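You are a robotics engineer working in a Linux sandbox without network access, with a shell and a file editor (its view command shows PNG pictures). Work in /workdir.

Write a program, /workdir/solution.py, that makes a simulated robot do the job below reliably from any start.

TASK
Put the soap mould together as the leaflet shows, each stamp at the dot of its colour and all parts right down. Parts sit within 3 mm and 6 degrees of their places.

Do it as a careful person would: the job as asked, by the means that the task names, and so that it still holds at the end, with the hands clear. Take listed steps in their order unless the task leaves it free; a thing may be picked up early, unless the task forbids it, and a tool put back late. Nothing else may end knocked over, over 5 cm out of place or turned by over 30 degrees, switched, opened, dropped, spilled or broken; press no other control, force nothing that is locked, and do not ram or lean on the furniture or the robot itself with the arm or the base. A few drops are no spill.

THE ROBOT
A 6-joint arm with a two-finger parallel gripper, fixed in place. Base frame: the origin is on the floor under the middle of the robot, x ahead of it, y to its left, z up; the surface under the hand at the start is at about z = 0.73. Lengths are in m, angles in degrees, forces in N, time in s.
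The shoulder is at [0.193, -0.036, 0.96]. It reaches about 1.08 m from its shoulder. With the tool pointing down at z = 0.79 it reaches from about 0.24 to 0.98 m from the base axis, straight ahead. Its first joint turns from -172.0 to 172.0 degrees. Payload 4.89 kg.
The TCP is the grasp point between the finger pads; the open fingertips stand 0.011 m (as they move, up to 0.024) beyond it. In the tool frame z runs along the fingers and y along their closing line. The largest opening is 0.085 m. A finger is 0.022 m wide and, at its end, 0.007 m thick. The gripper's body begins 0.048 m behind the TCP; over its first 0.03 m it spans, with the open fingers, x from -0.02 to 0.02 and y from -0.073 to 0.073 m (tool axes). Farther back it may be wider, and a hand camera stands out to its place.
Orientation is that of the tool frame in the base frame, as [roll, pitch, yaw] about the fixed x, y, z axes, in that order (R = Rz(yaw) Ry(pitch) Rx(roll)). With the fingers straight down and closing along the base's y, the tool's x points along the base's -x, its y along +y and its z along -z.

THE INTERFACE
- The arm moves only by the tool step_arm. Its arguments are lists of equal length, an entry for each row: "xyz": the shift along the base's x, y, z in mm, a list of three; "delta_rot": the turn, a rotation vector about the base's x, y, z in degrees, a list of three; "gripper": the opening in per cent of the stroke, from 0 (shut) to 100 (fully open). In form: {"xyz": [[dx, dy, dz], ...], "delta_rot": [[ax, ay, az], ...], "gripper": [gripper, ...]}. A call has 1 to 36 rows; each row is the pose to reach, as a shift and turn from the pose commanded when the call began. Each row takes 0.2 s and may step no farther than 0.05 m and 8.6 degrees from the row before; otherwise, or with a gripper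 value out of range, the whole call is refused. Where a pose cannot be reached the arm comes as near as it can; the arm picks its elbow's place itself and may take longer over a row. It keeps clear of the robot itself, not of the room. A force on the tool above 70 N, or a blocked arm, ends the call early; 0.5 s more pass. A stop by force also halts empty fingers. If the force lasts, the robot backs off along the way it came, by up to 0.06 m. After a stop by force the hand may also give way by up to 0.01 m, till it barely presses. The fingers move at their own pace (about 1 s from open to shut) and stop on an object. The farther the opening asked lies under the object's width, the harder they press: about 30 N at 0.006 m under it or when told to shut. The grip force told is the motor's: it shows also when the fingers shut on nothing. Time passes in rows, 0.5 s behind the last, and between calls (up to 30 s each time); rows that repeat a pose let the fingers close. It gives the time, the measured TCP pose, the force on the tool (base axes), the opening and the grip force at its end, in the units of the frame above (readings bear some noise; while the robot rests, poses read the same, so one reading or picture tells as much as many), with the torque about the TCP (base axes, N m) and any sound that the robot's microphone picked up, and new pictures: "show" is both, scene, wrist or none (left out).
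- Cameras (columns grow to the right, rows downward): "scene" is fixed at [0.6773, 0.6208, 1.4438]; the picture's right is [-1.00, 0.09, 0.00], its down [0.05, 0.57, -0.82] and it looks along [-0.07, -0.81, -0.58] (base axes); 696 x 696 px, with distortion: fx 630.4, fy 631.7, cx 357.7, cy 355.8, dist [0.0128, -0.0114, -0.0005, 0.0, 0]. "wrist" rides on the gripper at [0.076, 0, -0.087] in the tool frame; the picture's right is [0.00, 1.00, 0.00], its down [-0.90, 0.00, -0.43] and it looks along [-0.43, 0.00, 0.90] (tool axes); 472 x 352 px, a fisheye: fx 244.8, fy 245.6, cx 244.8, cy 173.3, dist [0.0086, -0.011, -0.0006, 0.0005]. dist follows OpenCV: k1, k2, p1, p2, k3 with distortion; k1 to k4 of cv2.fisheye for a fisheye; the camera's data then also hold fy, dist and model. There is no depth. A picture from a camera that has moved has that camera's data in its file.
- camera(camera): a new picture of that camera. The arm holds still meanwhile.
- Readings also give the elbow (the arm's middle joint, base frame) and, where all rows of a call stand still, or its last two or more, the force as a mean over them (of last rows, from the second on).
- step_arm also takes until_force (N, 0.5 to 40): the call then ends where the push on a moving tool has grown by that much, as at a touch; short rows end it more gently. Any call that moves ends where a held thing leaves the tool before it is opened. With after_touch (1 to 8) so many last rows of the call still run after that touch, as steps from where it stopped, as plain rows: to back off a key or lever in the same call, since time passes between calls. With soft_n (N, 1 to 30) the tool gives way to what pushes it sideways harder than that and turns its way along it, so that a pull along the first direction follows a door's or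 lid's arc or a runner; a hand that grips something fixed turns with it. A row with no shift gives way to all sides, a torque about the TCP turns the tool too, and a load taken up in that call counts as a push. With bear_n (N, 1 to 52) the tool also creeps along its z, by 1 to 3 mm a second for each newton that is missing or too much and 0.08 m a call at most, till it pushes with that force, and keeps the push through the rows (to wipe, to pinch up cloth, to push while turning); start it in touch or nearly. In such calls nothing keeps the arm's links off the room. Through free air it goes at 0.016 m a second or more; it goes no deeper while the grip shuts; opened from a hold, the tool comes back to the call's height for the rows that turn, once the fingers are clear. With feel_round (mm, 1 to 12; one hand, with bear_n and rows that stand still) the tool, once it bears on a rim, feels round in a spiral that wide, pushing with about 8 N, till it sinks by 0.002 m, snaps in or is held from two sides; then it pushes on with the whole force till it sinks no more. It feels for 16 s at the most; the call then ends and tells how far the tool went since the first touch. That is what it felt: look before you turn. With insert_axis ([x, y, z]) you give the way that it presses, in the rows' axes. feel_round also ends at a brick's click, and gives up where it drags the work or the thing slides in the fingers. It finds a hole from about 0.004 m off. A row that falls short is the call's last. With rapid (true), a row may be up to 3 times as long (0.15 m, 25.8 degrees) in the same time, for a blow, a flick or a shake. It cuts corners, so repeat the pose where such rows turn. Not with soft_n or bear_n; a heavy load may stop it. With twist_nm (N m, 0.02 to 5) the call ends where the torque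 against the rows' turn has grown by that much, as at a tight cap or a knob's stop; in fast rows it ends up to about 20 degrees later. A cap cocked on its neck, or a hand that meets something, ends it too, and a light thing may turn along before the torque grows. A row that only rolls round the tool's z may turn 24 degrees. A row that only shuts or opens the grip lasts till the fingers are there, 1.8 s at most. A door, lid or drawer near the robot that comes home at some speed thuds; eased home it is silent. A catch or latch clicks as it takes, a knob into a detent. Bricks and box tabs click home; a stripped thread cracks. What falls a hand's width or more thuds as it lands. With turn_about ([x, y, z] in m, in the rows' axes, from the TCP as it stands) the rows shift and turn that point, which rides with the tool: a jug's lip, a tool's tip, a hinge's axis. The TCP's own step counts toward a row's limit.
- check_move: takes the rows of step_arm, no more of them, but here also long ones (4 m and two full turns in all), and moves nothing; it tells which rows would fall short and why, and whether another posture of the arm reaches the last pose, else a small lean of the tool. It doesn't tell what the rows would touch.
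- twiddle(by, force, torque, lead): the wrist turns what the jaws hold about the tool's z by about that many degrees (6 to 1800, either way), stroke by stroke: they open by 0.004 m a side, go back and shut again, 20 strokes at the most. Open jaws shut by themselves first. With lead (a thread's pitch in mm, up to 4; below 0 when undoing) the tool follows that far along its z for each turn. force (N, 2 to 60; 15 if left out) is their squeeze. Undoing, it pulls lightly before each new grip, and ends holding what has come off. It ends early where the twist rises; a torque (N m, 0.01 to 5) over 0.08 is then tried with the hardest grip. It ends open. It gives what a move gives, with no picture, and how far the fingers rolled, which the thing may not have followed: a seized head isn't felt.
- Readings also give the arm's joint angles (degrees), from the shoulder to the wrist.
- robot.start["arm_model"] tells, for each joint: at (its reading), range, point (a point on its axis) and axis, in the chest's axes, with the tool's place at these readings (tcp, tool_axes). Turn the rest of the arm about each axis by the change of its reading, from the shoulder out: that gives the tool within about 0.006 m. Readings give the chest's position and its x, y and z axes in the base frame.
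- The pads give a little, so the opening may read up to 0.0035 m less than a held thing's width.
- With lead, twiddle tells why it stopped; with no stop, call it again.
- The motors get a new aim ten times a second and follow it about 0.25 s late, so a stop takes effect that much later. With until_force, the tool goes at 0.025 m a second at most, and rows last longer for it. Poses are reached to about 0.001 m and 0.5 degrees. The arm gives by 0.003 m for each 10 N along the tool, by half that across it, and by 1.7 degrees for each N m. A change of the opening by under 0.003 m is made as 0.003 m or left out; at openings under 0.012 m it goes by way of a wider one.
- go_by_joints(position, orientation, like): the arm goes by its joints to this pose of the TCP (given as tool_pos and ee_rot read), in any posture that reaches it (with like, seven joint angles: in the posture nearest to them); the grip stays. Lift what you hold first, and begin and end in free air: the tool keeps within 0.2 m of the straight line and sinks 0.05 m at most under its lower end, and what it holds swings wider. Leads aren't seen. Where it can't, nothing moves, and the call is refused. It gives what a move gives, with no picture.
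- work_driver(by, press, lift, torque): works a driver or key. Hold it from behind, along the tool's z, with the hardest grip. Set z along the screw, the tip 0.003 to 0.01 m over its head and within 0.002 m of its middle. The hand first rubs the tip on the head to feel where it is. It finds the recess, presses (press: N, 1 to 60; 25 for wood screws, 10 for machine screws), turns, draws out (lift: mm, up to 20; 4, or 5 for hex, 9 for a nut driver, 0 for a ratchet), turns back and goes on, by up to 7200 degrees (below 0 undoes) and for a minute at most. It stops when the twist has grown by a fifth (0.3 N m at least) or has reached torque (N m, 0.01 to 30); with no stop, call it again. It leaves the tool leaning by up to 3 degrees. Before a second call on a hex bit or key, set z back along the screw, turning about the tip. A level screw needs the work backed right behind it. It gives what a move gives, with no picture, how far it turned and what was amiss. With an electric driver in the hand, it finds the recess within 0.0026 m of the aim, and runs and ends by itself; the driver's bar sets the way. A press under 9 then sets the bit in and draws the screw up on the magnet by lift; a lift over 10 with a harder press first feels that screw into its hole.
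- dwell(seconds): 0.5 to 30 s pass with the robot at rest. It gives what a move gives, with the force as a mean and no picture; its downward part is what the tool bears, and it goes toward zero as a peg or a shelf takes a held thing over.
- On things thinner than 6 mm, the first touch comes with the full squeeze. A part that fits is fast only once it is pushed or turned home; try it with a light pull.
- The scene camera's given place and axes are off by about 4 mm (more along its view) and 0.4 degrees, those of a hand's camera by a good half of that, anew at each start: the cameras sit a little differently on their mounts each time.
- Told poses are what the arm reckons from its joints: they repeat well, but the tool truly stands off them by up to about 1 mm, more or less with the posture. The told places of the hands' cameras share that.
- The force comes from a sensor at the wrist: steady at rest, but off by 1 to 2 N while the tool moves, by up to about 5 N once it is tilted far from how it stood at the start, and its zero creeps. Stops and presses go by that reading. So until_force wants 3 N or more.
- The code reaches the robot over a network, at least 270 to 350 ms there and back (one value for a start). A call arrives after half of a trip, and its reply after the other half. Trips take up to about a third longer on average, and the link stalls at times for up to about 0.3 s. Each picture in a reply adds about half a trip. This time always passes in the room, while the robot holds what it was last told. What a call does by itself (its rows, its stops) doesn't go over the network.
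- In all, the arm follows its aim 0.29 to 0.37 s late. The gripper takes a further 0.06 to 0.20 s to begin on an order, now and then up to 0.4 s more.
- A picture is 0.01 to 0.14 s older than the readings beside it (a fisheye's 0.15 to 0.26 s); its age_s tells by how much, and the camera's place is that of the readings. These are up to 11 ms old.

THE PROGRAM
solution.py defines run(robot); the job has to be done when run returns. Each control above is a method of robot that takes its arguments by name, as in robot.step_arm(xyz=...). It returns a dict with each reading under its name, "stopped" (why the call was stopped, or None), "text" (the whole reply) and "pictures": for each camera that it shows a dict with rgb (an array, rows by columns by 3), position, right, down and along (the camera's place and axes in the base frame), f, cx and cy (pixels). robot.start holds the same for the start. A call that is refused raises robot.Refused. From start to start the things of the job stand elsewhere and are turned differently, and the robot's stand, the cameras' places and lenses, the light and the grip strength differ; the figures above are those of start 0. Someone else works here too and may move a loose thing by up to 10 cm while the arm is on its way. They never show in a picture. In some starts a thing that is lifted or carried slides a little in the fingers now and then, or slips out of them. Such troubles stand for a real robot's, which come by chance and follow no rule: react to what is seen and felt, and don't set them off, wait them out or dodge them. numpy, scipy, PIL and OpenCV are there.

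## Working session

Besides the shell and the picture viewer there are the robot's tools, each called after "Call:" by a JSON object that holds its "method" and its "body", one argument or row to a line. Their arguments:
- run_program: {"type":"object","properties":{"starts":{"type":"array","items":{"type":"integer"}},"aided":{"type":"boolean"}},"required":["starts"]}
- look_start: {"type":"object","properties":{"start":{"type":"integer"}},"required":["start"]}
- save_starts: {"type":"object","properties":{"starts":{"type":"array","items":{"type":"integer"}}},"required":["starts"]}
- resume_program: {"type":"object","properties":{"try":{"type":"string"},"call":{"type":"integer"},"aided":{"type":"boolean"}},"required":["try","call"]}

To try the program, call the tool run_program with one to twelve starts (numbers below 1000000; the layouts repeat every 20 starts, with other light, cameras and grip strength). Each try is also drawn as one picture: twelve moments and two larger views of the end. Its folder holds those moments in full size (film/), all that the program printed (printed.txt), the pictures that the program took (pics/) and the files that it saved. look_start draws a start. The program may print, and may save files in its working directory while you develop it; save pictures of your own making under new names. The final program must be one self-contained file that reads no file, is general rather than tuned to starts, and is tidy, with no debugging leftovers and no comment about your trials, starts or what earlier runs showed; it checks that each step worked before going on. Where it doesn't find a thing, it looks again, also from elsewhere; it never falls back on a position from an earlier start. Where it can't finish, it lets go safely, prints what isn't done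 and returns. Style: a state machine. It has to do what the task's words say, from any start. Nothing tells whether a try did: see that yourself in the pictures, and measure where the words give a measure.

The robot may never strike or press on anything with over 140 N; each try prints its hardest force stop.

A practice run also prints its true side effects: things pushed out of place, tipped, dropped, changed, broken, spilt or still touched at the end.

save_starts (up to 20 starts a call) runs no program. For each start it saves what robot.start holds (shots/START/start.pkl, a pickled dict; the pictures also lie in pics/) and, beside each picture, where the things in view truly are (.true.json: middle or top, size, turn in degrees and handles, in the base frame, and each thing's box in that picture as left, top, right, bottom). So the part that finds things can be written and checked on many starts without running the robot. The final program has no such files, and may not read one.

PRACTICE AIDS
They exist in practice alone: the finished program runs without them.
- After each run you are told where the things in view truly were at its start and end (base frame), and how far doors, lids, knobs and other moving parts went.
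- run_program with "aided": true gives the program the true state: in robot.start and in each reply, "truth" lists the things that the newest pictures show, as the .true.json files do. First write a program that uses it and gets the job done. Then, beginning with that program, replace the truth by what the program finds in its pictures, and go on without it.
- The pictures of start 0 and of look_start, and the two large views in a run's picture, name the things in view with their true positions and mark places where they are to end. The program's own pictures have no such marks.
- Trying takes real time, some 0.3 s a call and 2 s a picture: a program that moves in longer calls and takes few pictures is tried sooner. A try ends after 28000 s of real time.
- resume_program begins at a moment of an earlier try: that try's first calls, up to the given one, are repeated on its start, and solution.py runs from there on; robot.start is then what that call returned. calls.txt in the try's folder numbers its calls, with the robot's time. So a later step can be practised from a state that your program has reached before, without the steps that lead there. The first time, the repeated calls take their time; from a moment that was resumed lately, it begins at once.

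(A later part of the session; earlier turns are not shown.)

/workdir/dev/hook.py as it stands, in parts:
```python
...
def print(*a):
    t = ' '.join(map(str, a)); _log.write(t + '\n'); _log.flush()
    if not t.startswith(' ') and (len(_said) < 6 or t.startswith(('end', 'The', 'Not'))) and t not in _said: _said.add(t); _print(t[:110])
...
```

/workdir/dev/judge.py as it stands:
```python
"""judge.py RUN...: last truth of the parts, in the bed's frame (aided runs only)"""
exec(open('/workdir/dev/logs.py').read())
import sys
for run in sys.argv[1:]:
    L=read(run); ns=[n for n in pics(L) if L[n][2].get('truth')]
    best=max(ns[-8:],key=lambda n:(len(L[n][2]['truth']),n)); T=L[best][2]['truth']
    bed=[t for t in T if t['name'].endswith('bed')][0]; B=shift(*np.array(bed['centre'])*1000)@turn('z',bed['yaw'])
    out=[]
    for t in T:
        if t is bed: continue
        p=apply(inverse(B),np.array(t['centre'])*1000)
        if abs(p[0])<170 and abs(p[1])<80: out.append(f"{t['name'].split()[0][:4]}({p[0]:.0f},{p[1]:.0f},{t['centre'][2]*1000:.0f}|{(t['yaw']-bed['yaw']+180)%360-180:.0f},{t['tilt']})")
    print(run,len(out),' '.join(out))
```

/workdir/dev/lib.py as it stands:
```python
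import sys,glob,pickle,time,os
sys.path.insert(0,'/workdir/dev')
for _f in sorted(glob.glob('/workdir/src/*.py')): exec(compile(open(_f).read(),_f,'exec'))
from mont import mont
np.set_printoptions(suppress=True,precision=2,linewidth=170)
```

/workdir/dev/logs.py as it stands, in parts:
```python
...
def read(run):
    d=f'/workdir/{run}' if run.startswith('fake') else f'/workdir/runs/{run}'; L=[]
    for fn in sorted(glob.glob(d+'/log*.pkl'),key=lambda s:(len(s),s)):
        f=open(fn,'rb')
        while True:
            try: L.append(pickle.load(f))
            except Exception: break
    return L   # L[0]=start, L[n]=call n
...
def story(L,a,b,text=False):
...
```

Call:
{"method": "run_program", "body": {
  "starts": [70,74,76,72,78,79,60,64,67,52],
  "aided": true
}}

```text
start 70: the program ran to its end; ended at 1325 s after 631 calls; force stops 0; side effects: none; picture: runs/020_start70/film.png
truly, at the start (base frame, m): soap mould bed middle [0.665, -0.325, 0.741], turned -135.0 degrees; purple soap stamp middle [0.374, -0.522, 0.749], turned -45.0 degrees; green soap stamp middle [0.378, -0.335, 0.74], turned 148.0 degrees; yellow soap stamp middle [0.465, -0.371, 0.744], turned 29.0 degrees; pink soap stamp middle [0.284, -0.448, 0.746], turned 47.0 degrees; long mould wall middle [0.943, 0.06, 0.752], turned 143.0 degrees; short mould wall middle [0.6, -0.199, 0.75], turned 168.0 degrees; brass yoke middle [0.827, -0.316, 0.746], turned 113.0 degrees; long mould wall middle [0.88, -0.067, 0.764], turned -45.0 degrees; short mould wall middle [0.765, -0.045, 0.762], turned 46.0 degrees; brass yoke middle [0.956, -0.21, 0.752], turned -154.0 degrees; white divider middle [0.509, -0.502, 0.77], turned -135.0 degrees; white divider middle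 [0.463, -0.548, 0.77], turned -135.0 degrees; white divider middle [0.417, -0.594, 0.77], turned -135.0 degrees; red locking pin middle [0.577, -0.547, 0.777], turned -135.0 degrees; red locking pin middle [0.539, -0.585, 0.777], turned -135.0 degrees
truly, at the end (base frame, m): soap mould bed middle [0.665, -0.325, 0.741], turned -135.0 degrees; purple soap stamp middle [0.716, -0.274, 0.754], turned 45.0 degrees; green soap stamp middle [0.682, -0.308, 0.754], turned -135.0 degrees; yellow soap stamp middle [0.648, -0.342, 0.754], turned 45.0 degrees; pink soap stamp middle [0.614, -0.376, 0.754], turned -136.0 degrees; long mould wall middle [0.691, -0.35, 0.769], turned 45.0 degrees; short mould wall middle [0.594, -0.395, 0.772], turned -135.0 degrees; brass yoke middle [0.595, -0.395, 0.786], turned 45.0 degrees; long mould wall middle [0.64, -0.299, 0.769], turned -135.0 degrees; short mould wall middle [0.736, -0.254, 0.772], turned 45.0 degrees; brass yoke middle [0.736, -0.254, 0.786], turned 45.0 degrees; white divider middle [0.632, -0.359, 0.78], turned -135.0 degrees; white divider middle [0.666, -0.325, 0.78], turned -135.0 degrees; white divider middle [0.7, -0.291, 0.78], turned -135.0 degrees; red locking pin middle [0.778, -0.263, 0.773], turned -119.0 degrees; red locking pin middle [0.603, -0.438, 0.773], turned -114.0 degrees
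The mould is put together.
end calls 631 pics 211 t 1325 cpu 146 loose 0 setbacks 0 MB 250

start 74: the program ran to its end; ended at 1555 s after 697 calls; force stops 0; side effects: none; picture: runs/020_start74/film.png
truly, at the start (base frame, m): soap mould bed middle [0.584, -0.313, 0.741], turned -136.0 degrees; purple soap stamp middle [0.283, -0.659, 0.74], turned -64.0 degrees; green soap stamp middle [0.287, -0.448, 0.749], turned -48.0 degrees; yellow soap stamp middle [0.362, -0.473, 0.749], turned -44.0 degrees; pink soap stamp middle [0.168, -0.526, 0.743], turned -151.0 degrees; long mould wall middle [0.875, 0.024, 0.762], turned -78.0 degrees; short mould wall middle [0.62, -0.109, 0.756], turned 132.0 degrees; brass yoke middle [0.679, -0.058, 0.758], turned -119.0 degrees; long mould wall middle [0.817, -0.062, 0.764], turned -48.0 degrees; short mould wall middle [0.668, -0.432, 0.75], turned -73.0 degrees; brass yoke middle [0.72, -0.175, 0.758], turned -131.0 degrees; white divider middle [0.435, -0.515, 0.77], turned -134.0 degrees; white divider middle [0.39, -0.562, 0.77], turned -134.0 degrees; white divider middle [0.344, -0.609, 0.77], turned -134.0 degrees; red locking pin middle [0.503, -0.56, 0.777], turned -134.0 degrees; red locking pin middle [0.466, -0.598, 0.777], turned -134.0 degrees
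truly, at the end (base frame, m): soap mould bed middle [0.583, -0.314, 0.741], turned -136.0 degrees; purple soap stamp middle [0.635, -0.263, 0.754], turned 44.0 degrees; green soap stamp middle [0.6, -0.297, 0.754], turned 44.0 degrees; yellow soap stamp middle [0.566, -0.331, 0.754], turned 44.0 degrees; pink soap stamp middle [0.532, -0.364, 0.754], turned -136.0 degrees; long mould wall middle [0.608, -0.34, 0.769], turned 44.0 degrees; short mould wall middle [0.655, -0.245, 0.772], turned 44.0 degrees; brass yoke middle [0.655, -0.245, 0.786], turned -136.0 degrees; long mould wall middle [0.558, -0.288, 0.769], turned -136.0 degrees; short mould wall middle [0.511, -0.383, 0.772], turned -136.0 degrees; brass yoke middle [0.511, -0.383, 0.786], turned -136.0 degrees; white divider middle [0.548, -0.347, 0.78], turned -136.0 degrees; white divider middle [0.583, -0.314, 0.78], turned -136.0 degrees; white divider middle [0.617, -0.28, 0.78], turned -136.0 degrees; red locking pin middle [0.469, -0.374, 0.773], turned -150.0 degrees; red locking pin middle [0.519, -0.426, 0.773], turned -113.0 degrees
lift: the pink stamp slipped out of the fingers
lift: the long wall slipped out of the fingers
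The mould is put together.
end calls 697 pics 246 t 1554 cpu 167 loose 0 setbacks 2 MB 269

start 76: the program ran to its end; ended at 1361 s after 627 calls; force stops 0; side effects: none; picture: runs/020_start76/film.png
truly, at the start (base frame, m): soap mould bed middle [0.667, -0.39, 0.741], turned -132.0 degrees; purple soap stamp middle [0.31, -0.667, 0.745], turned 1.0 degrees; green soap stamp middle [0.452, -0.483, 0.749], turned 17.0 degrees; yellow soap stamp middle [0.378, -0.595, 0.749], turned -152.0 degrees; pink soap stamp middle [0.29, -0.536, 0.749], turned 107.0 degrees; long mould wall middle [0.986, -0.08, 0.761], turned 105.0 degrees; short mould wall middle [0.825, -0.199, 0.762], turned -13.0 degrees; brass yoke middle [0.719, -0.178, 0.752], turned -29.0 degrees; long mould wall middle [0.88, -0.138, 0.764], turned -45.0 degrees; short mould wall middle [0.799, -0.473, 0.75], turned -151.0 degrees; brass yoke middle [0.868, -0.41, 0.746], turned -174.0 degrees; white divider middle [0.5, -0.59, 0.77], turned -136.0 degrees; white divider middle [0.454, -0.635, 0.77], turned -136.0 degrees; white divider middle [0.407, -0.681, 0.77], turned -136.0 degrees; red locking pin middle [0.568, -0.636, 0.777], turned -136.0 degrees; red locking pin middle [0.529, -0.674, 0.777], turned -136.0 degrees
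truly, at the end (base frame, m): soap mould bed middle [0.667, -0.39, 0.741], turned -132.0 degrees; purple soap stamp middle [0.714, -0.336, 0.754], turned 48.0 degrees; green soap stamp middle [0.683, -0.372, 0.754], turned 48.0 degrees; yellow soap stamp middle [0.651, -0.408, 0.754], turned -132.0 degrees; pink soap stamp middle [0.619, -0.444, 0.754], turned 48.0 degrees; long mould wall middle [0.693, -0.414, 0.769], turned 49.0 degrees; short mould wall middle [0.6, -0.465, 0.772], turned 48.0 degrees; brass yoke middle [0.6, -0.465, 0.786], turned -132.0 degrees; long mould wall middle [0.64, -0.366, 0.769], turned -132.0 degrees; short mould wall middle [0.733, -0.315, 0.772], turned -132.0 degrees; brass yoke middle [0.733, -0.316, 0.786], turned -132.0 degrees; white divider middle [0.635, -0.426, 0.78], turned -132.0 degrees; white divider middle [0.667, -0.39, 0.78], turned -132.0 degrees; white divider middle [0.699, -0.354, 0.78], turned -132.0 degrees; red locking pin middle [0.558, -0.459, 0.773], turned -134.0 degrees; red locking pin middle [0.611, -0.507, 0.773], turned -158.0 degrees
carry: the long wall slipped out of the fingers
The mould is put together.
end calls 627 pics 220 t 1361 cpu 128 loose 0 setbacks 1 MB 263

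start 72: the program ran to its end; ended at 1636 s after 738 calls; force stops 0; side effects: none; picture: runs/020_start72/film.png
truly, at the start (base frame, m): soap mould bed middle [0.68, -0.486, 0.741], turned -137.0 degrees; purple soap stamp middle [0.339, -0.619, 0.749], turned -70.0 degrees; green soap stamp middle [0.379, -0.497, 0.747], turned 45.0 degrees; yellow soap stamp middle [0.465, -0.575, 0.749], turned 134.0 degrees; pink soap stamp middle [0.27, -0.581, 0.74], turned 115.0 degrees; long mould wall middle [1.015, -0.138, 0.745], turned 117.0 degrees; short mould wall middle [0.872, -0.289, 0.762], turned -65.0 degrees; brass yoke middle [0.79, -0.225, 0.758], turned -157.0 degrees; long mould wall middle [0.899, -0.213, 0.764], turned -45.0 degrees; short mould wall middle [0.828, -0.385, 0.742], turned -135.0 degrees; brass yoke middle [0.683, -0.254, 0.746], turned 50.0 degrees; white divider middle [0.509, -0.643, 0.77], turned -135.0 degrees; white divider middle [0.463, -0.689, 0.77], turned -135.0 degrees; white divider middle [0.417, -0.735, 0.77], turned -135.0 degrees; red locking pin middle [0.577, -0.688, 0.777], turned -135.0 degrees; red locking pin middle [0.539, -0.727, 0.777], turned -135.0 degrees
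truly, at the end (base frame, m): soap mould bed middle [0.686, -0.493, 0.741], turned -134.0 degrees; purple soap stamp middle [0.735, -0.441, 0.754], turned 46.0 degrees; green soap stamp middle [0.702, -0.477, 0.754], turned -134.0 degrees; yellow soap stamp middle [0.669, -0.511, 0.754], turned -134.0 degrees; pink soap stamp middle [0.636, -0.545, 0.754], turned -134.0 degrees; long mould wall middle [0.712, -0.518, 0.769], turned 46.0 degrees; short mould wall middle [0.617, -0.565, 0.772], turned -134.0 degrees; brass yoke middle [0.617, -0.564, 0.786], turned -134.0 degrees; long mould wall middle [0.66, -0.468, 0.769], turned -134.0 degrees; short mould wall middle [0.755, -0.421, 0.772], turned -134.0 degrees; brass yoke middle [0.756, -0.421, 0.786], turned 47.0 degrees; white divider middle [0.653, -0.527, 0.78], turned -134.0 degrees; white divider middle [0.686, -0.493, 0.78], turned -134.0 degrees; white divider middle [0.719, -0.458, 0.78], turned -134.0 degrees; red locking pin middle [0.798, -0.428, 0.774], turned -125.0 degrees; red locking pin middle [0.626, -0.607, 0.774], turned -80.0 degrees
pick: the purple stamp is not where it was
insert: the pink stamp slipped out of the fingers
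recover: stopped while rising (out of reach)
The mould is put together.
end calls 738 pics 253 t 1636 cpu 174 loose 0 setbacks 3 MB 291

start 78: the program ran to its end; ended at 1436 s after 661 calls; force stops 0; side effects: none; picture: runs/020_start78/film.png
truly, at the start (base frame, m): soap mould bed middle [0.765, -0.374, 0.741], turned -135.0 degrees; purple soap stamp middle [0.433, -0.666, 0.737], turned 96.0 degrees; green soap stamp middle [0.434, -0.464, 0.749], turned -72.0 degrees; yellow soap stamp middle [0.502, -0.524, 0.749], turned 151.0 degrees; pink soap stamp middle [0.405, -0.564, 0.749], turned 162.0 degrees; long mould wall middle [1.073, 0.015, 0.76], turned -87.0 degrees; short mould wall middle [0.891, -0.072, 0.762], turned 42.0 degrees; brass yoke middle [0.899, -0.152, 0.758], turned 52.0 degrees; long mould wall middle [0.986, -0.102, 0.764], turned -45.0 degrees; short mould wall middle [1.057, -0.265, 0.75], turned -59.0 degrees; brass yoke middle [0.788, -0.169, 0.752], turned 166.0 degrees; white divider middle [0.615, -0.537, 0.77], turned -135.0 degrees; white divider middle [0.569, -0.583, 0.77], turned -135.0 degrees; white divider middle [0.524, -0.629, 0.77], turned -135.0 degrees; red locking pin middle [0.683, -0.582, 0.777], turned -135.0 degrees; red locking pin middle [0.645, -0.621, 0.777], turned -135.0 degrees
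truly, at the end (base frame, m): soap mould bed middle [0.765, -0.374, 0.741], turned -135.0 degrees; purple soap stamp middle [0.815, -0.323, 0.754], turned -135.0 degrees; green soap stamp middle [0.782, -0.357, 0.754], turned 45.0 degrees; yellow soap stamp middle [0.748, -0.391, 0.754], turned -135.0 degrees; pink soap stamp middle [0.713, -0.425, 0.754], turned -135.0 degrees; long mould wall middle [0.79, -0.4, 0.769], turned 45.0 degrees; short mould wall middle [0.836, -0.303, 0.772], turned 45.0 degrees; brass yoke middle [0.836, -0.304, 0.786], turned 45.0 degrees; long mould wall middle [0.739, -0.349, 0.769], turned -135.0 degrees; short mould wall middle [0.694, -0.446, 0.772], turned -135.0 degrees; brass yoke middle [0.694, -0.445, 0.786], turned -135.0 degrees; white divider middle [0.732, -0.408, 0.78], turned -135.0 degrees; white divider middle [0.765, -0.374, 0.78], turned -135.0 degrees; white divider middle [0.798, -0.341, 0.78], turned -135.0 degrees; red locking pin middle [0.652, -0.436, 0.773], turned -140.0 degrees; red locking pin middle [0.878, -0.313, 0.773], turned -118.0 degrees
pick: the yellow stamp is not where it was
The mould is put together.
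end calls 661 pics 228 t 1436 cpu 145 loose 0 setbacks 1 MB 302

start 79: the program ran to its end; ended at 1540 s after 693 calls; force stops 0; side effects: none; picture: runs/020_start79/film.png
truly, at the start (base frame, m): soap mould bed middle [0.735, -0.325, 0.741], turned -135.0 degrees; purple soap stamp middle [0.39, -0.588, 0.745], turned 161.0 degrees; green soap stamp middle [0.406, -0.451, 0.749], turned 145.0 degrees; yellow soap stamp middle [0.479, -0.402, 0.749], turned -15.0 degrees; pink soap stamp middle [0.314, -0.502, 0.746], turned 111.0 degrees; long mould wall middle [1.039, 0.035, 0.752], turned 150.0 degrees; short mould wall middle [0.831, -0.057, 0.762], turned 39.0 degrees; brass yoke middle [0.825, -0.096, 0.758], turned -137.0 degrees; long mould wall middle [0.961, -0.066, 0.764], turned -47.0 degrees; short mould wall middle [0.729, -0.185, 0.75], turned -81.0 degrees; brass yoke middle [1.014, -0.24, 0.736], turned -34.0 degrees; white divider middle [0.582, -0.51, 0.77], turned -136.0 degrees; white divider middle [0.536, -0.555, 0.77], turned -136.0 degrees; white divider middle [0.489, -0.6, 0.77], turned -136.0 degrees; red locking pin middle [0.65, -0.556, 0.777], turned -136.0 degrees; red locking pin middle [0.611, -0.594, 0.777], turned -136.0 degrees
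truly, at the end (base frame, m): soap mould bed middle [0.735, -0.325, 0.741], turned -135.0 degrees; purple soap stamp middle [0.786, -0.274, 0.754], turned -135.0 degrees; green soap stamp middle [0.753, -0.309, 0.754], turned -135.0 degrees; yellow soap stamp middle [0.719, -0.342, 0.754], turned 45.0 degrees; pink soap stamp middle [0.685, -0.376, 0.754], turned -135.0 degrees; long mould wall middle [0.761, -0.35, 0.769], turned 45.0 degrees; short mould wall middle [0.806, -0.254, 0.772], turned 45.0 degrees; brass yoke middle [0.807, -0.254, 0.786], turned -135.0 degrees; long mould wall middle [0.71, -0.3, 0.769], turned -135.0 degrees; short mould wall middle [0.665, -0.395, 0.772], turned -135.0 degrees; brass yoke middle [0.665, -0.395, 0.786], turned 45.0 degrees; white divider middle [0.702, -0.358, 0.78], turned -135.0 degrees; white divider middle [0.736, -0.325, 0.78], turned -135.0 degrees; white divider middle [0.77, -0.291, 0.78], turned -135.0 degrees; red locking pin middle [0.673, -0.438, 0.773], turned -122.0 degrees; red locking pin middle [0.623, -0.387, 0.773], turned -124.0 degrees
pick: the yellow stamp is not where it was
The mould is put together.
end calls 693 pics 236 t 1539 cpu 229 loose 0 setbacks 1 MB 254

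start 60: the program ran to its end; ended at 66 s after 32 calls; force stops 0; side effects: none; picture: runs/020_start60/film.png
truly, at the start (base frame, m): soap mould bed middle [0.536, -0.333, 0.741], turned -133.0 degrees; purple soap stamp middle [0.205, -0.549, 0.749], turned -25.0 degrees; green soap stamp middle [0.285, -0.34, 0.747], turned -65.0 degrees; yellow soap stamp middle [0.296, -0.458, 0.749], turned -45.0 degrees; pink soap stamp middle [0.147, -0.457, 0.749], turned -150.0 degrees; long mould wall middle [0.86, -0.007, 0.761], turned 102.0 degrees; short mould wall middle [0.676, -0.116, 0.762], turned -25.0 degrees; brass yoke middle [0.506, -0.147, 0.746], turned 177.0 degrees; long mould wall middle [0.746, -0.066, 0.764], turned -41.0 degrees; short mould wall middle [0.732, -0.341, 0.75], turned -85.0 degrees; brass yoke middle [0.823, -0.217, 0.752], turned 0.0 degrees; white divider middle [0.368, -0.502, 0.77], turned -135.0 degrees; white divider middle [0.322, -0.548, 0.77], turned -135.0 degrees; white divider middle [0.276, -0.594, 0.77], turned -135.0 degrees; red locking pin middle [0.436, -0.547, 0.777], turned -135.0 degrees; red locking pin middle [0.398, -0.585, 0.777], turned -135.0 degrees
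truly, at the end (base frame, m): soap mould bed middle [0.536, -0.333, 0.741], turned -133.0 degrees; purple soap stamp middle [0.205, -0.549, 0.749], turned -25.0 degrees; green soap stamp middle [0.285, -0.34, 0.747], turned -65.0 degrees; yellow soap stamp middle [0.296, -0.458, 0.749], turned -45.0 degrees; pink soap stamp middle [0.147, -0.457, 0.749], turned -150.0 degrees; brass yoke middle [0.506, -0.147, 0.746], turned 177.0 degrees; white divider middle [0.368, -0.502, 0.77], turned -135.0 degrees; white divider middle [0.322, -0.548, 0.77], turned -135.0 degrees; white divider middle [0.276, -0.594, 0.77], turned -135.0 degrees; red locking pin middle [0.436, -0.547, 0.777], turned -135.0 degrees; red locking pin middle [0.398, -0.585, 0.777], turned -135.0 degrees; red locking pin middle [0.359, -0.624, 0.777], turned -135.0 degrees; red locking pin middle [0.321, -0.662, 0.777], turned -135.0 degrees; stamp board middle [0.29, -0.516, 0.748], turned -135.0 degrees
inspect: no free way
survey: no free way
Not done: purple stamp, green stamp, yellow stamp, pink stamp, long wall, long wall, pin, pin, pin, pin, short
end calls 32 pics 16 t 65 cpu 27 loose 17 setbacks 14 MB 300

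start 64: the program ran to its end; ended at 1694 s after 775 calls; force stops 0; side effects: none; picture: runs/020_start64/film.png
truly, at the start (base frame, m): soap mould bed middle [0.677, -0.406, 0.741], turned -135.0 degrees; purple soap stamp middle [0.338, -0.683, 0.743], turned 154.0 degrees; green soap stamp middle [0.421, -0.46, 0.749], turned 142.0 degrees; yellow soap stamp middle [0.437, -0.529, 0.749], turned -45.0 degrees; pink soap stamp middle [0.269, -0.55, 0.749], turned -130.0 degrees; long mould wall middle [0.993, -0.014, 0.752], turned -76.0 degrees; short mould wall middle [0.61, -0.261, 0.75], turned -101.0 degrees; brass yoke middle [0.89, -0.393, 0.746], turned 116.0 degrees; long mould wall middle [0.88, -0.116, 0.764], turned -49.0 degrees; short mould wall middle [0.892, -0.256, 0.762], turned 137.0 degrees; brass yoke middle [0.827, -0.39, 0.746], turned 132.0 degrees; white divider middle [0.509, -0.573, 0.77], turned -135.0 degrees; white divider middle [0.463, -0.619, 0.77], turned -135.0 degrees; white divider middle [0.417, -0.665, 0.77], turned -135.0 degrees; red locking pin middle [0.577, -0.618, 0.777], turned -135.0 degrees; red locking pin middle [0.539, -0.656, 0.777], turned -135.0 degrees
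truly, at the end (base frame, m): soap mould bed middle [0.676, -0.406, 0.741], turned -135.0 degrees; purple soap stamp middle [0.727, -0.355, 0.754], turned -135.0 degrees; green soap stamp middle [0.694, -0.389, 0.754], turned -135.0 degrees; yellow soap stamp middle [0.659, -0.423, 0.754], turned -136.0 degrees; pink soap stamp middle [0.625, -0.457, 0.754], turned -136.0 degrees; long mould wall middle [0.702, -0.431, 0.769], turned 45.0 degrees; short mould wall middle [0.606, -0.476, 0.772], turned -135.0 degrees; brass yoke middle [0.606, -0.476, 0.786], turned 44.0 degrees; long mould wall middle [0.651, -0.38, 0.769], turned -135.0 degrees; short mould wall middle [0.748, -0.336, 0.772], turned 45.0 degrees; brass yoke middle [0.748, -0.335, 0.786], turned 45.0 degrees; white divider middle [0.643, -0.44, 0.78], turned -135.0 degrees; white divider middle [0.677, -0.406, 0.78], turned -136.0 degrees; white divider middle [0.711, -0.372, 0.78], turned -135.0 degrees; red locking pin middle [0.563, -0.467, 0.773], turned -149.0 degrees; red locking pin middle [0.791, -0.345, 0.773], turned -110.0 degrees
line_up: the green stamp slipped out of the fingers
lift: the green stamp slipped out of the fingers
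carry: the yellow stamp slipped out of the fingers
inspect: the yellow stamp has been moved
The mould is put together.
end calls 775 pics 279 t 1694 cpu 281 loose 0 setbacks 4 MB 318

start 67: the program ran to its end; ended at 1226 s after 578 calls; force stops 0; side effects: none; picture: runs/020_start67/film.png
truly, at the start (base frame, m): soap mould bed middle [0.629, -0.273, 0.741], turned -133.0 degrees; purple soap stamp middle [0.242, -0.509, 0.744], turned 125.0 degrees; green soap stamp middle [0.34, -0.345, 0.749], turned 133.0 degrees; yellow soap stamp middle [0.414, -0.411, 0.749], turned 161.0 degrees; pink soap stamp middle [0.263, -0.397, 0.745], turned -62.0 degrees; long mould wall middle [0.881, 0.087, 0.761], turned 108.0 degrees; short mould wall middle [0.718, -0.019, 0.762], turned -110.0 degrees; brass yoke middle [0.776, -0.089, 0.758], turned 120.0 degrees; long mould wall middle [0.845, -0.031, 0.764], turned -45.0 degrees; short mould wall middle [0.787, -0.303, 0.75], turned 15.0 degrees; brass yoke middle [0.878, -0.258, 0.752], turned -138.0 degrees; white divider middle [0.474, -0.467, 0.77], turned -135.0 degrees; white divider middle [0.428, -0.512, 0.77], turned -135.0 degrees; white divider middle [0.382, -0.558, 0.77], turned -135.0 degrees; red locking pin middle [0.542, -0.512, 0.777], turned -135.0 degrees; red locking pin middle [0.504, -0.55, 0.777], turned -135.0 degrees
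truly, at the end (base frame, m): soap mould bed middle [0.629, -0.273, 0.741], turned -133.0 degrees; purple soap stamp middle [0.678, -0.22, 0.754], turned -133.0 degrees; green soap stamp middle [0.645, -0.256, 0.754], turned -133.0 degrees; yellow soap stamp middle [0.612, -0.291, 0.754], turned -133.0 degrees; pink soap stamp middle [0.58, -0.326, 0.754], turned 47.0 degrees; long mould wall middle [0.655, -0.298, 0.769], turned 47.0 degrees; short mould wall middle [0.561, -0.346, 0.772], turned -133.0 degrees; brass yoke middle [0.561, -0.347, 0.786], turned 47.0 degrees; long mould wall middle [0.603, -0.248, 0.769], turned -133.0 degrees; short mould wall middle [0.697, -0.2, 0.772], turned 47.0 degrees; brass yoke middle [0.697, -0.199, 0.786], turned -133.0 degrees; white divider middle [0.597, -0.308, 0.78], turned -133.0 degrees; white divider middle [0.629, -0.273, 0.78], turned -133.0 degrees; white divider middle [0.662, -0.237, 0.78], turned -133.0 degrees; red locking pin middle [0.687, -0.157, 0.773], turned -103.0 degrees; red locking pin middle [0.519, -0.339, 0.773], turned -106.0 degrees
The mould is put together.
end calls 578 pics 199 t 1226 cpu 135 loose 0 setbacks 0 MB 317

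start 52: the program ran to its end; ended at 1638 s after 764 calls; force stops 0; side effects: none; picture: runs/020_start52/film.png
truly, at the start (base frame, m): soap mould bed middle [0.68, -0.486, 0.741], turned -137.0 degrees; purple soap stamp middle [0.339, -0.619, 0.749], turned -70.0 degrees; green soap stamp middle [0.379, -0.497, 0.747], turned 45.0 degrees; yellow soap stamp middle [0.465, -0.575, 0.749], turned 134.0 degrees; pink soap stamp middle [0.27, -0.581, 0.74], turned 115.0 degrees; long mould wall middle [1.015, -0.138, 0.745], turned 117.0 degrees; short mould wall middle [0.872, -0.289, 0.762], turned -65.0 degrees; brass yoke middle [0.79, -0.225, 0.758], turned -157.0 degrees; long mould wall middle [0.899, -0.213, 0.764], turned -45.0 degrees; short mould wall middle [0.828, -0.385, 0.742], turned -135.0 degrees; brass yoke middle [0.683, -0.254, 0.746], turned 50.0 degrees; white divider middle [0.509, -0.643, 0.77], turned -135.0 degrees; white divider middle [0.463, -0.689, 0.77], turned -135.0 degrees; white divider middle [0.417, -0.735, 0.77], turned -135.0 degrees; red locking pin middle [0.577, -0.688, 0.777], turned -135.0 degrees; red locking pin middle [0.539, -0.727, 0.777], turned -135.0 degrees
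truly, at the end (base frame, m): soap mould bed middle [0.68, -0.486, 0.741], turned -137.0 degrees; purple soap stamp middle [0.733, -0.437, 0.754], turned 43.0 degrees; green soap stamp middle [0.697, -0.469, 0.754], turned -137.0 degrees; yellow soap stamp middle [0.662, -0.502, 0.754], turned -137.0 degrees; pink soap stamp middle [0.628, -0.535, 0.754], turned -137.0 degrees; long mould wall middle [0.705, -0.512, 0.769], turned 43.0 degrees; short mould wall middle [0.608, -0.554, 0.772], turned -137.0 degrees; brass yoke middle [0.608, -0.554, 0.786], turned -137.0 degrees; long mould wall middle [0.656, -0.459, 0.769], turned -137.0 degrees; short mould wall middle [0.754, -0.418, 0.772], turned -138.0 degrees; brass yoke middle [0.754, -0.417, 0.786], turned 43.0 degrees; white divider middle [0.646, -0.518, 0.78], turned -137.0 degrees; white divider middle [0.681, -0.486, 0.78], turned -137.0 degrees; white divider middle [0.716, -0.453, 0.78], turned -137.0 degrees; red locking pin middle [0.747, -0.375, 0.773], turned -128.0 degrees; red locking pin middle [0.565, -0.543, 0.773], turned -148.0 degrees
pick: the fingers did not close on the yellow stamp
lift: the short wall slipped out of the fingers
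The mould is put together.
end calls 764 pics 262 t 1637 cpu 217 loose 0 setbacks 2 MB 293
```

```bash
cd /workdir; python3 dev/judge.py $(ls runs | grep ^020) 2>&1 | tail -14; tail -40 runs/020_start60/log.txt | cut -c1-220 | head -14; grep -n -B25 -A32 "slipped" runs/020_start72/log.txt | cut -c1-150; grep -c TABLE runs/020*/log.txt
```

```text
020_start52 15 purp(-72,0,754|-180,0) gree(-24,-1,754|0,0) yell(24,-1,754|0,0) pink(71,0,754|0,0) long(-1,36,769|-180,0) shor(99,1,772|0,0) bras(99,1,786|0,0) long(-1,-36,769|0,0) shor(-100,1,772|-1,0) bras(-101,0,786|-180,0) whit(47,0,780|0,0) whit(-1,1,780|0,0) whit(-49,0,780|0,0) red(-125,-35,773|9,0) red(123,-37,773|-11,0)
020_start60 0 
020_start64 15 purp(-72,0,754|0,0) gree(-25,1,754|0,0) yell(24,-0,754|-1,0) pink(72,-0,754|-1,0) long(-1,36,769|-180,0) shor(99,-0,772|0,0) bras(99,-0,786|179,0) long(-1,-36,769|0,0) shor(-100,1,772|-180,0) bras(-101,1,786|-180,0) whit(47,1,780|0,0) whit(-1,1,780|-1,0) whit(-49,1,780|0,0) red(123,-37,773|-14,0) red(-124,38,773|25,0)
020_start67 15 purp(-72,-0,754|0,0) gree(-23,0,754|0,0) yell(25,-0,754|0,0) pink(72,0,754|-180,0) long(1,36,769|-180,0) shor(100,0,772|0,0) bras(100,1,786|-180,0) long(-1,-36,769|0,0) shor(-100,-0,772|-180,0) bras(-100,-1,786|0,0) whit(47,0,780|0,0) whit(-0,0,780|0,0) whit(-49,-0,780|0,0) red(-124,-37,773|30,0) red(123,-35,773|27,0)
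020_start70 15 purp(-72,0,754|-180,0) gree(-24,0,754|0,0) yell(24,0,754|-180,0) pink(72,0,754|-1,0) long(-1,36,769|-180,0) shor(100,-1,772|0,0) bras(99,0,786|-180,0) long(-1,-36,769|0,0) shor(-100,0,772|-180,0) bras(-100,0,786|-180,0) whit(47,1,780|0,0) whit(-1,1,780|0,0) whit(-49,1,780|0,0) red(-124,36,773|16,0) red(124,36,773|21,0)
020_start72 15 purp(-71,-1,754|-180,0) gree(-23,0,754|0,0) yell(25,0,754|0,0) pink(72,0,754|0,0) long(-0,36,769|-180,0) shor(100,0,772|0,0) bras(99,-0,786|0,0) long(0,-36,769|0,0) shor(-100,-0,772|0,0) bras(-100,0,786|-179,0) whit(47,-0,780|0,0) whit(0,0,780|0,0) whit(-48,-1,780|0,0) red(-125,35,774|9,0) red(124,36,774|54,0)
020_start74 15 purp(-73,-1,754|-180,0) gree(-24,-0,754|-180,0) yell(24,0,754|-180,0) pink(71,1,754|0,0) long(0,36,769|-180,0) shor(-100,0,772|-180,0) bras(-100,0,786|0,0) long(-0,-36,769|0,0) shor(100,-0,772|0,0) bras(100,-0,786|0,0) whit(48,-1,780|0,0) whit(-0,0,780|0,0) whit(-48,-1,780|0,0) red(124,-36,773|-14,0) red(124,36,773|23,0)
020_start76 15 purp(-72,-1,754|-180,0) gree(-24,-0,754|-180,0) yell(24,0,754|0,0) pink(72,0,754|-180,0) long(0,35,769|-179,0) shor(101,0,772|-180,0) bras(101,0,786|0,0) long(0,-36,769|0,0) shor(-100,-1,772|0,0) bras(-99,-0,786|0,0) whit(48,0,780|0,0) whit(-0,0,780|0,0) whit(-48,-0,780|0,0) red(124,-35,773|-2,0) red(124,37,773|-26,0)
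020_start78 15 purp(-71,-1,754|0,0) gree(-24,0,754|-180,0) yell(24,0,754|0,0) pink(73,-1,754|0,0) long(1,36,769|-180,0) shor(-100,0,772|-180,0) bras(-100,1,786|-180,0) long(1,-36,769|0,0) shor(101,1,772|0,0) bras(100,-0,786|0,0) whit(47,1,780|0,0) whit(0,-0,780|0,0) whit(-47,0,780|0,0) red(124,-36,773|-5,0) red(-123,37,773|17,0)
020_start79 15 purp(-72,0,754|0,0) gree(-24,1,754|0,0) yell(23,1,754|-180,0) pink(71,1,754|0,0) long(-1,36,769|-180,0) shor(-100,0,772|-180,0) bras(-101,1,786|0,0) long(0,-35,769|0,0) shor(99,-0,772|0,0) bras(99,-0,786|-180,0) whit(47,0,780|0,0) whit(-1,1,780|0,0) whit(-49,1,780|0,0) red(124,36,773|13,0) red(123,-35,773|11,0)
survey: no free way
 > recover call 32 pic 16 t 65 cpu 25 
 > survey call 32 pic 16 t 65 cpu 25 
   route [ 212.   -804.79  956.87] [ 158.3  -680.95  956.43] -16.0 -15.0 70 0 [] [0 1 2] [-86.  61.  23.  73.  99. -10. -93.  37.  66.  89.  91.  -3.]
survey: no free way
 > recover call 32 pic 16 t 65 cpu 25 
 > survey call 32 pic 16 t 65 cpu 25 
   route [ 212.   -804.79  956.87] [ 165.7  -765.03  968.99] -16.0 -15.0 69 0 [] [0 1 2] [-86.  61.  23.  73.  99. -10. -92.  40.  60. 101.  90.  -2.]
survey: no free way
 > recover call 32 pic 16 t 65 cpu 25 
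 > survey call 32 pic 16 t 65 cpu 25 
   route [ 212.   -804.79  956.87] [ 165.7  -765.03  968.99] -16.0 -15.0 69 0 [] [0 1 2] [-86.  61.  23.  73.  99. -10. -92.  40.  60. 101.  90.  -2.]
survey: no free way
 > recover call 32 pic 16 t 65 cpu 26 
102-   bed 0.8 [-0.1  0.  -0. ]
103-   bed 0.83 [ 0.1 -0.2 -0. ]
104- > insert call 119 pic 49 t 259 cpu 40 yellow stamp
105-   bed 0.8 [-0.   0.1  0. ]
106-   in 0.4 [ 0.  -0.4 -0.2]
107- > verify call 124 pic 50 t 267 cpu 40 yellow stamp
108-   bed 0.7 [-0.3 -0.5  0.2]
109-   sits 0.82 [ 0.45 -0.    0.32] rival 0.82 [0.54 0.1  0.41] col 1.0
110- > choose call 131 pic 53 t 277 cpu 41 
111-   costs [7.  3.3]
112- > inspect call 131 pic 53 t 277 cpu 43 pink stamp
113-   inspect 0.65 [ 271. -582.  740.] [0. 0. 1.]
114-   plan 3.0 seat lean [0. 0.] 
115- > pick call 135 pic 55 t 289 cpu 44 pink stamp
116-   near [0.35 1.  ]
117-   near [0.28 0.98]
118-   grip 54.0 54.1 [-0.6 -0.2  0.6  0.2 -0.2 -0.5]
119- > lift call 142 pic 57 t 303 cpu 44 pink stamp
120- > carry call 144 pic 57 t 306 cpu 44 pink stamp
121- > line_up call 147 pic 58 t 316 cpu 44 pink stamp
122-   bed 0.8 [-0.   0.6 -0.2]
123-   bed 0.79 [ 0.2 -0.4  0.1]
124- > insert call 151 pic 60 t 321 cpu 45 pink stamp
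125-   bed 0.76 [-0.  -0.  -0.1]
126-   in 5.3 [-0.4 -0.4  0.1]
127:insert: the pink stamp slipped out of the fingers
128- > recover call 157 pic 61 t 338 cpu 45 pink stamp
129-recover: stopped while rising (out of reach)
130- > recover call 158 pic 61 t 340 cpu 45 pink stamp
131- > survey call 159 pic 61 t 341 cpu 45 pink stamp
132-   bed 0.73 [ 1.  10.6  3.3]
133-    stamp pink 570 0.67 credit 0.56 fresh 0.78 [ 636.83 -546.15  757.52] [0.04 0.17 0.99] 5
134-    stamp pink 570 0.67 credit 0.56 fresh 0.78 [ 636.83 -546.15  757.52] [-0.04 -0.17  0.99] 5
135-    stamp pink 570 0.58 credit 0.36 fresh 0.69 [ 635.4  -541.38  759.5 ] [-0.84 -0.53  0.16] 5
136-    stamp pink 570 0.61 credit 0.56 fresh 0.78 [ 636.83 -546.15  757.52] [-0.04 -0.17  0.99] 5
137-    stamp pink 570 0.55 credit 0.34 fresh 0.58 [ 636.63 -539.2   760.28] [ 0.24 -0.95  0.19] 5
138-    stamp pink 570 0.66 credit 0.56 fresh 0.78 [ 636.83 -546.15  757.52] [0.04 0.17 0.99] 5
139-   found 2 17
140- > choose call 184 pic 73 t 389 cpu 51 
141-   costs [  7.4 -95.3]
142- > inspect call 184 pic 73 t 389 cpu 53 pink stamp
143-   bed 0.81 [-0.1 -0.2  0.1]
144-   sits 0.89 [0.38 0.   0.17] rival 0.8 [0.1  0.85 0.26] col 0.93
145- > choose call 188 pic 75 t 401 cpu 53 
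146-   costs [7.1]
147- > inspect call 188 pic 75 t 401 cpu 55 green stamp
148-   inspect 0.86 [ 379. -496.  746.] [-0.   -0.56  0.83]
149-   plan 7.0 TABLE lean [34.  0.] 
150- > pick call 192 pic 77 t 410 cpu 57 green stamp
151-   near [0.73 1.  ]
152-   near [0.68 1.  ]
153-   grip 42.0 42.0 [0.2 0.4 0.1 0.3 0.6 0.4]
154- > lift call 200 pic 79 t 430 cpu 58 green stamp
155- > carry call 202 pic 79 t 434 cpu 58 green stamp
156- > set_down call 206 pic 80 t 448 cpu 58 green stamp
157-   HELD 1.5 [-0.  -0.  -0.3 -0.  -9.   0. ]
158-   down 5.2
159- > inspect call 211 pic 81 t 458 cpu 58 green stamp
runs/020_start52/log.txt:5
runs/020_start60/log.txt:0
runs/020_start64/log.txt:1
runs/020_start67/log.txt:0
runs/020_start70/log.txt:2
runs/020_start72/log.txt:4
runs/020_start74/log.txt:1
runs/020_start76/log.txt:0
runs/020_start78/log.txt:2
runs/020_start79/log.txt:3
```

```bash
cd /workdir; python3 - <<'EOF'
exec(open('dev/logs.py').read())
L=read('020_start72')
story(L,147,160,True)
for n in range(150,160):
    for t in L[n][2].get('truth',[]):
        if 'bed' in t['name'] or 'pink' in t['name']: print(n,t['name'],t['centre'],t['yaw'],t['tilt'])
for n in (156,157,158): print(n,L[n][2]['text'])
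EOF
```

```text
147 carr 3 [  0.1  -0.6 -33.7] {'until_force': 6.0} -> [  0.3  -1.4 -32.7] F [-0.1, -0.4, -0.2] op 54.1 
148 line pic est [ 627.4 -535.   789.7] tilt 0.5 yaw 43 | true-est [-1.4 -1.  -0.7] tilt 9 yaw -137.0
149 line 6 [ -0.    0.8 -22.1] {'until_force': 5.0} -> [ -0.9   0.8 -22.1] F [0.3, 0.3, 0.2] op 54.1 
150 line pic est [ 626.7 -534.3  767.7] tilt 0.0 yaw 43 | true-est [-0.7 -0.7 -0.7] tilt 9 yaw -137.0
151 line 2 [ 0.5  0.  -5.3] {'until_force': 5.0} -> [ 1.3  0.4 -5. ] F [-0.5, -0.1, -0.1] op 54.1 
152 inse 2 [-0.7 -0.4 -0.8]  -> [-1.1 -0.3 -1.2] F [-0.2, 0.1, 0.1] op 54.1 
153 inse 12 [  0.    0.  -11.7] {'until_force': 5.0} -> [ 0.4 -0.4 -2.3] F [-0.3, 0.8, 0.9] op 54.1 stopped in row 7: the force on the tool changed by as much as was asked; the commanded pose now lies on the row's line, as far along as the tool got
154 inse pic est [ 627.4 -534.6  759.1] tilt 0.3 yaw 43 | true-est [-1.4 -1.4 -0.1] tilt 9 yaw -137.0
155 inse 36 [ 0.1  0.4 -3. ]  -> [0.4 0.2 0.4] F [1.0, 2.5, 6.3] op 54.1 
156 inse 10 [ 0.   0.  -9.7] {'until_force': 5.0} -> [-3.   2.9  3.3] F [-12.0, 13.8, 15.7] op 34.0 stopped in row 5: the force on the tool changed by as much as was asked; the commanded pose now lies on the row's line, as far along as the tool got
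157 inse 2 [0. 0. 0.]  -> [ 0.4 -0.3  0.5] F [-0.5, 0.7, -0.1] op 60.0  mean force: [-0.37, 0.15, -0.11]
158 reco 3 [ 0.   0.  61.1]  -> [ 2.2 -1.8 55.6] F [-0.4, 0.1, -0.2] op 60.0 
159 reco 1 [0.  0.  5.2]  -> [0.  0.  5.2] F [0.3, -0.1, 0.2] op 60.0 
150 soap mould bed [0.68, -0.486, 0.741] -137.0 0
150 pink soap stamp [0.626, -0.535, 0.767] -137.0 9
151 soap mould bed [0.68, -0.486, 0.741] -137.0 0
151 pink soap stamp [0.627, -0.535, 0.762] -137.0 9
152 soap mould bed [0.68, -0.486, 0.741] -137.0 0
152 pink soap stamp [0.626, -0.535, 0.761] -137.0 9
153 soap mould bed [0.68, -0.486, 0.741] -137.0 0
153 pink soap stamp [0.626, -0.536, 0.759] -137.0 9
154 soap mould bed [0.68, -0.486, 0.741] -137.0 0
154 pink soap stamp [0.626, -0.536, 0.759] -137.0 9
155 soap mould bed [0.68, -0.486, 0.741] -137.0 0
155 pink soap stamp [0.626, -0.535, 0.759] -137.0 9
156 soap mould bed [0.681, -0.488, 0.741] -136.0 0
156 pink soap stamp [0.63, -0.538, 0.757] -136.0 6
157 soap mould bed [0.686, -0.493, 0.741] -134.0 0
157 pink soap stamp [0.636, -0.546, 0.754] -134.0 0
158 soap mould bed [0.686, -0.493, 0.741] -134.0 0
158 pink soap stamp [0.636, -0.546, 0.754] -134.0 0
159 soap mould bed [0.686, -0.493, 0.741] -134.0 0
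159 pink soap stamp [0.636, -0.546, 0.754] -134.0 0
156 clock: 335.6
tool_pos: [0.6149, -0.5404, 0.786]
ee_rot: [179.6, 0.2, -136.6]
ft_force: [-12.0, 13.8, 15.7]
moment: [-0.14, 0.12, 0.18]
opening: 0.034
gripper_force: 21.1
joint angles: [-54.2, 50.7, 0.0, 70.2, 120.5, 89.9, -97.6]
elbow: [0.258, -0.2629, 1.2291]
joints allow a turn about the tool's z of: [270.0, -70.0]
chest position: [-0.0005, 0.0005, 0.9599]
chest axes: [[1.0, 0.0, 0.0006], [0.0, 1.0, -0.0005], [-0.0006, 0.0005, 1.0]]
stopped in row 5: the force on the tool changed by as much as was asked; the commanded pose now lies on the row's line, as far along as the tool got
157 clock: 338.5
tool_pos: [0.6153, -0.5407, 0.7865]
ee_rot: [179.3, 0.0, -136.3]
ft_force: [-0.5, 0.7, -0.1]
mean force: [-0.37, 0.15, -0.11]
moment: [-0.07, -0.07, 0.0]
opening: 0.06
gripper_force: 0.0
joint angles: [-54.2, 50.7, 0.0, 69.9, 119.9, 90.1, -97.9]
elbow: [0.258, -0.2629, 1.2291]
joints allow a turn about the tool's z of: [270.0, -70.0]
chest position: [-0.0, 0.0, 0.9599]
chest axes: [[1.0, 0.0, 0.0], [0.0, 1.0, 0.0], [0.0, 0.0, 1.0]]
158 clock: 340.1
tool_pos: [0.6175, -0.5425, 0.8421]
ee_rot: [179.8, -0.1, -136.8]
ft_force: [-0.4, 0.1, -0.2]
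moment: [-0.02, -0.03, -0.01]
opening: 0.06
gripper_force: 0.1
joint angles: [-54.1, 47.1, 0.0, 67.7, 114.7, 90.1, -97.4]
elbow: [0.2482, -0.2481, 1.2489]
joints allow a turn about the tool's z of: [270.0, -70.0]
chest position: [-0.0, 0.0, 0.9599]
chest axes: [[1.0, 0.0, 0.0], [0.0, 1.0, 0.0], [0.0, 0.0, 1.0]]
```

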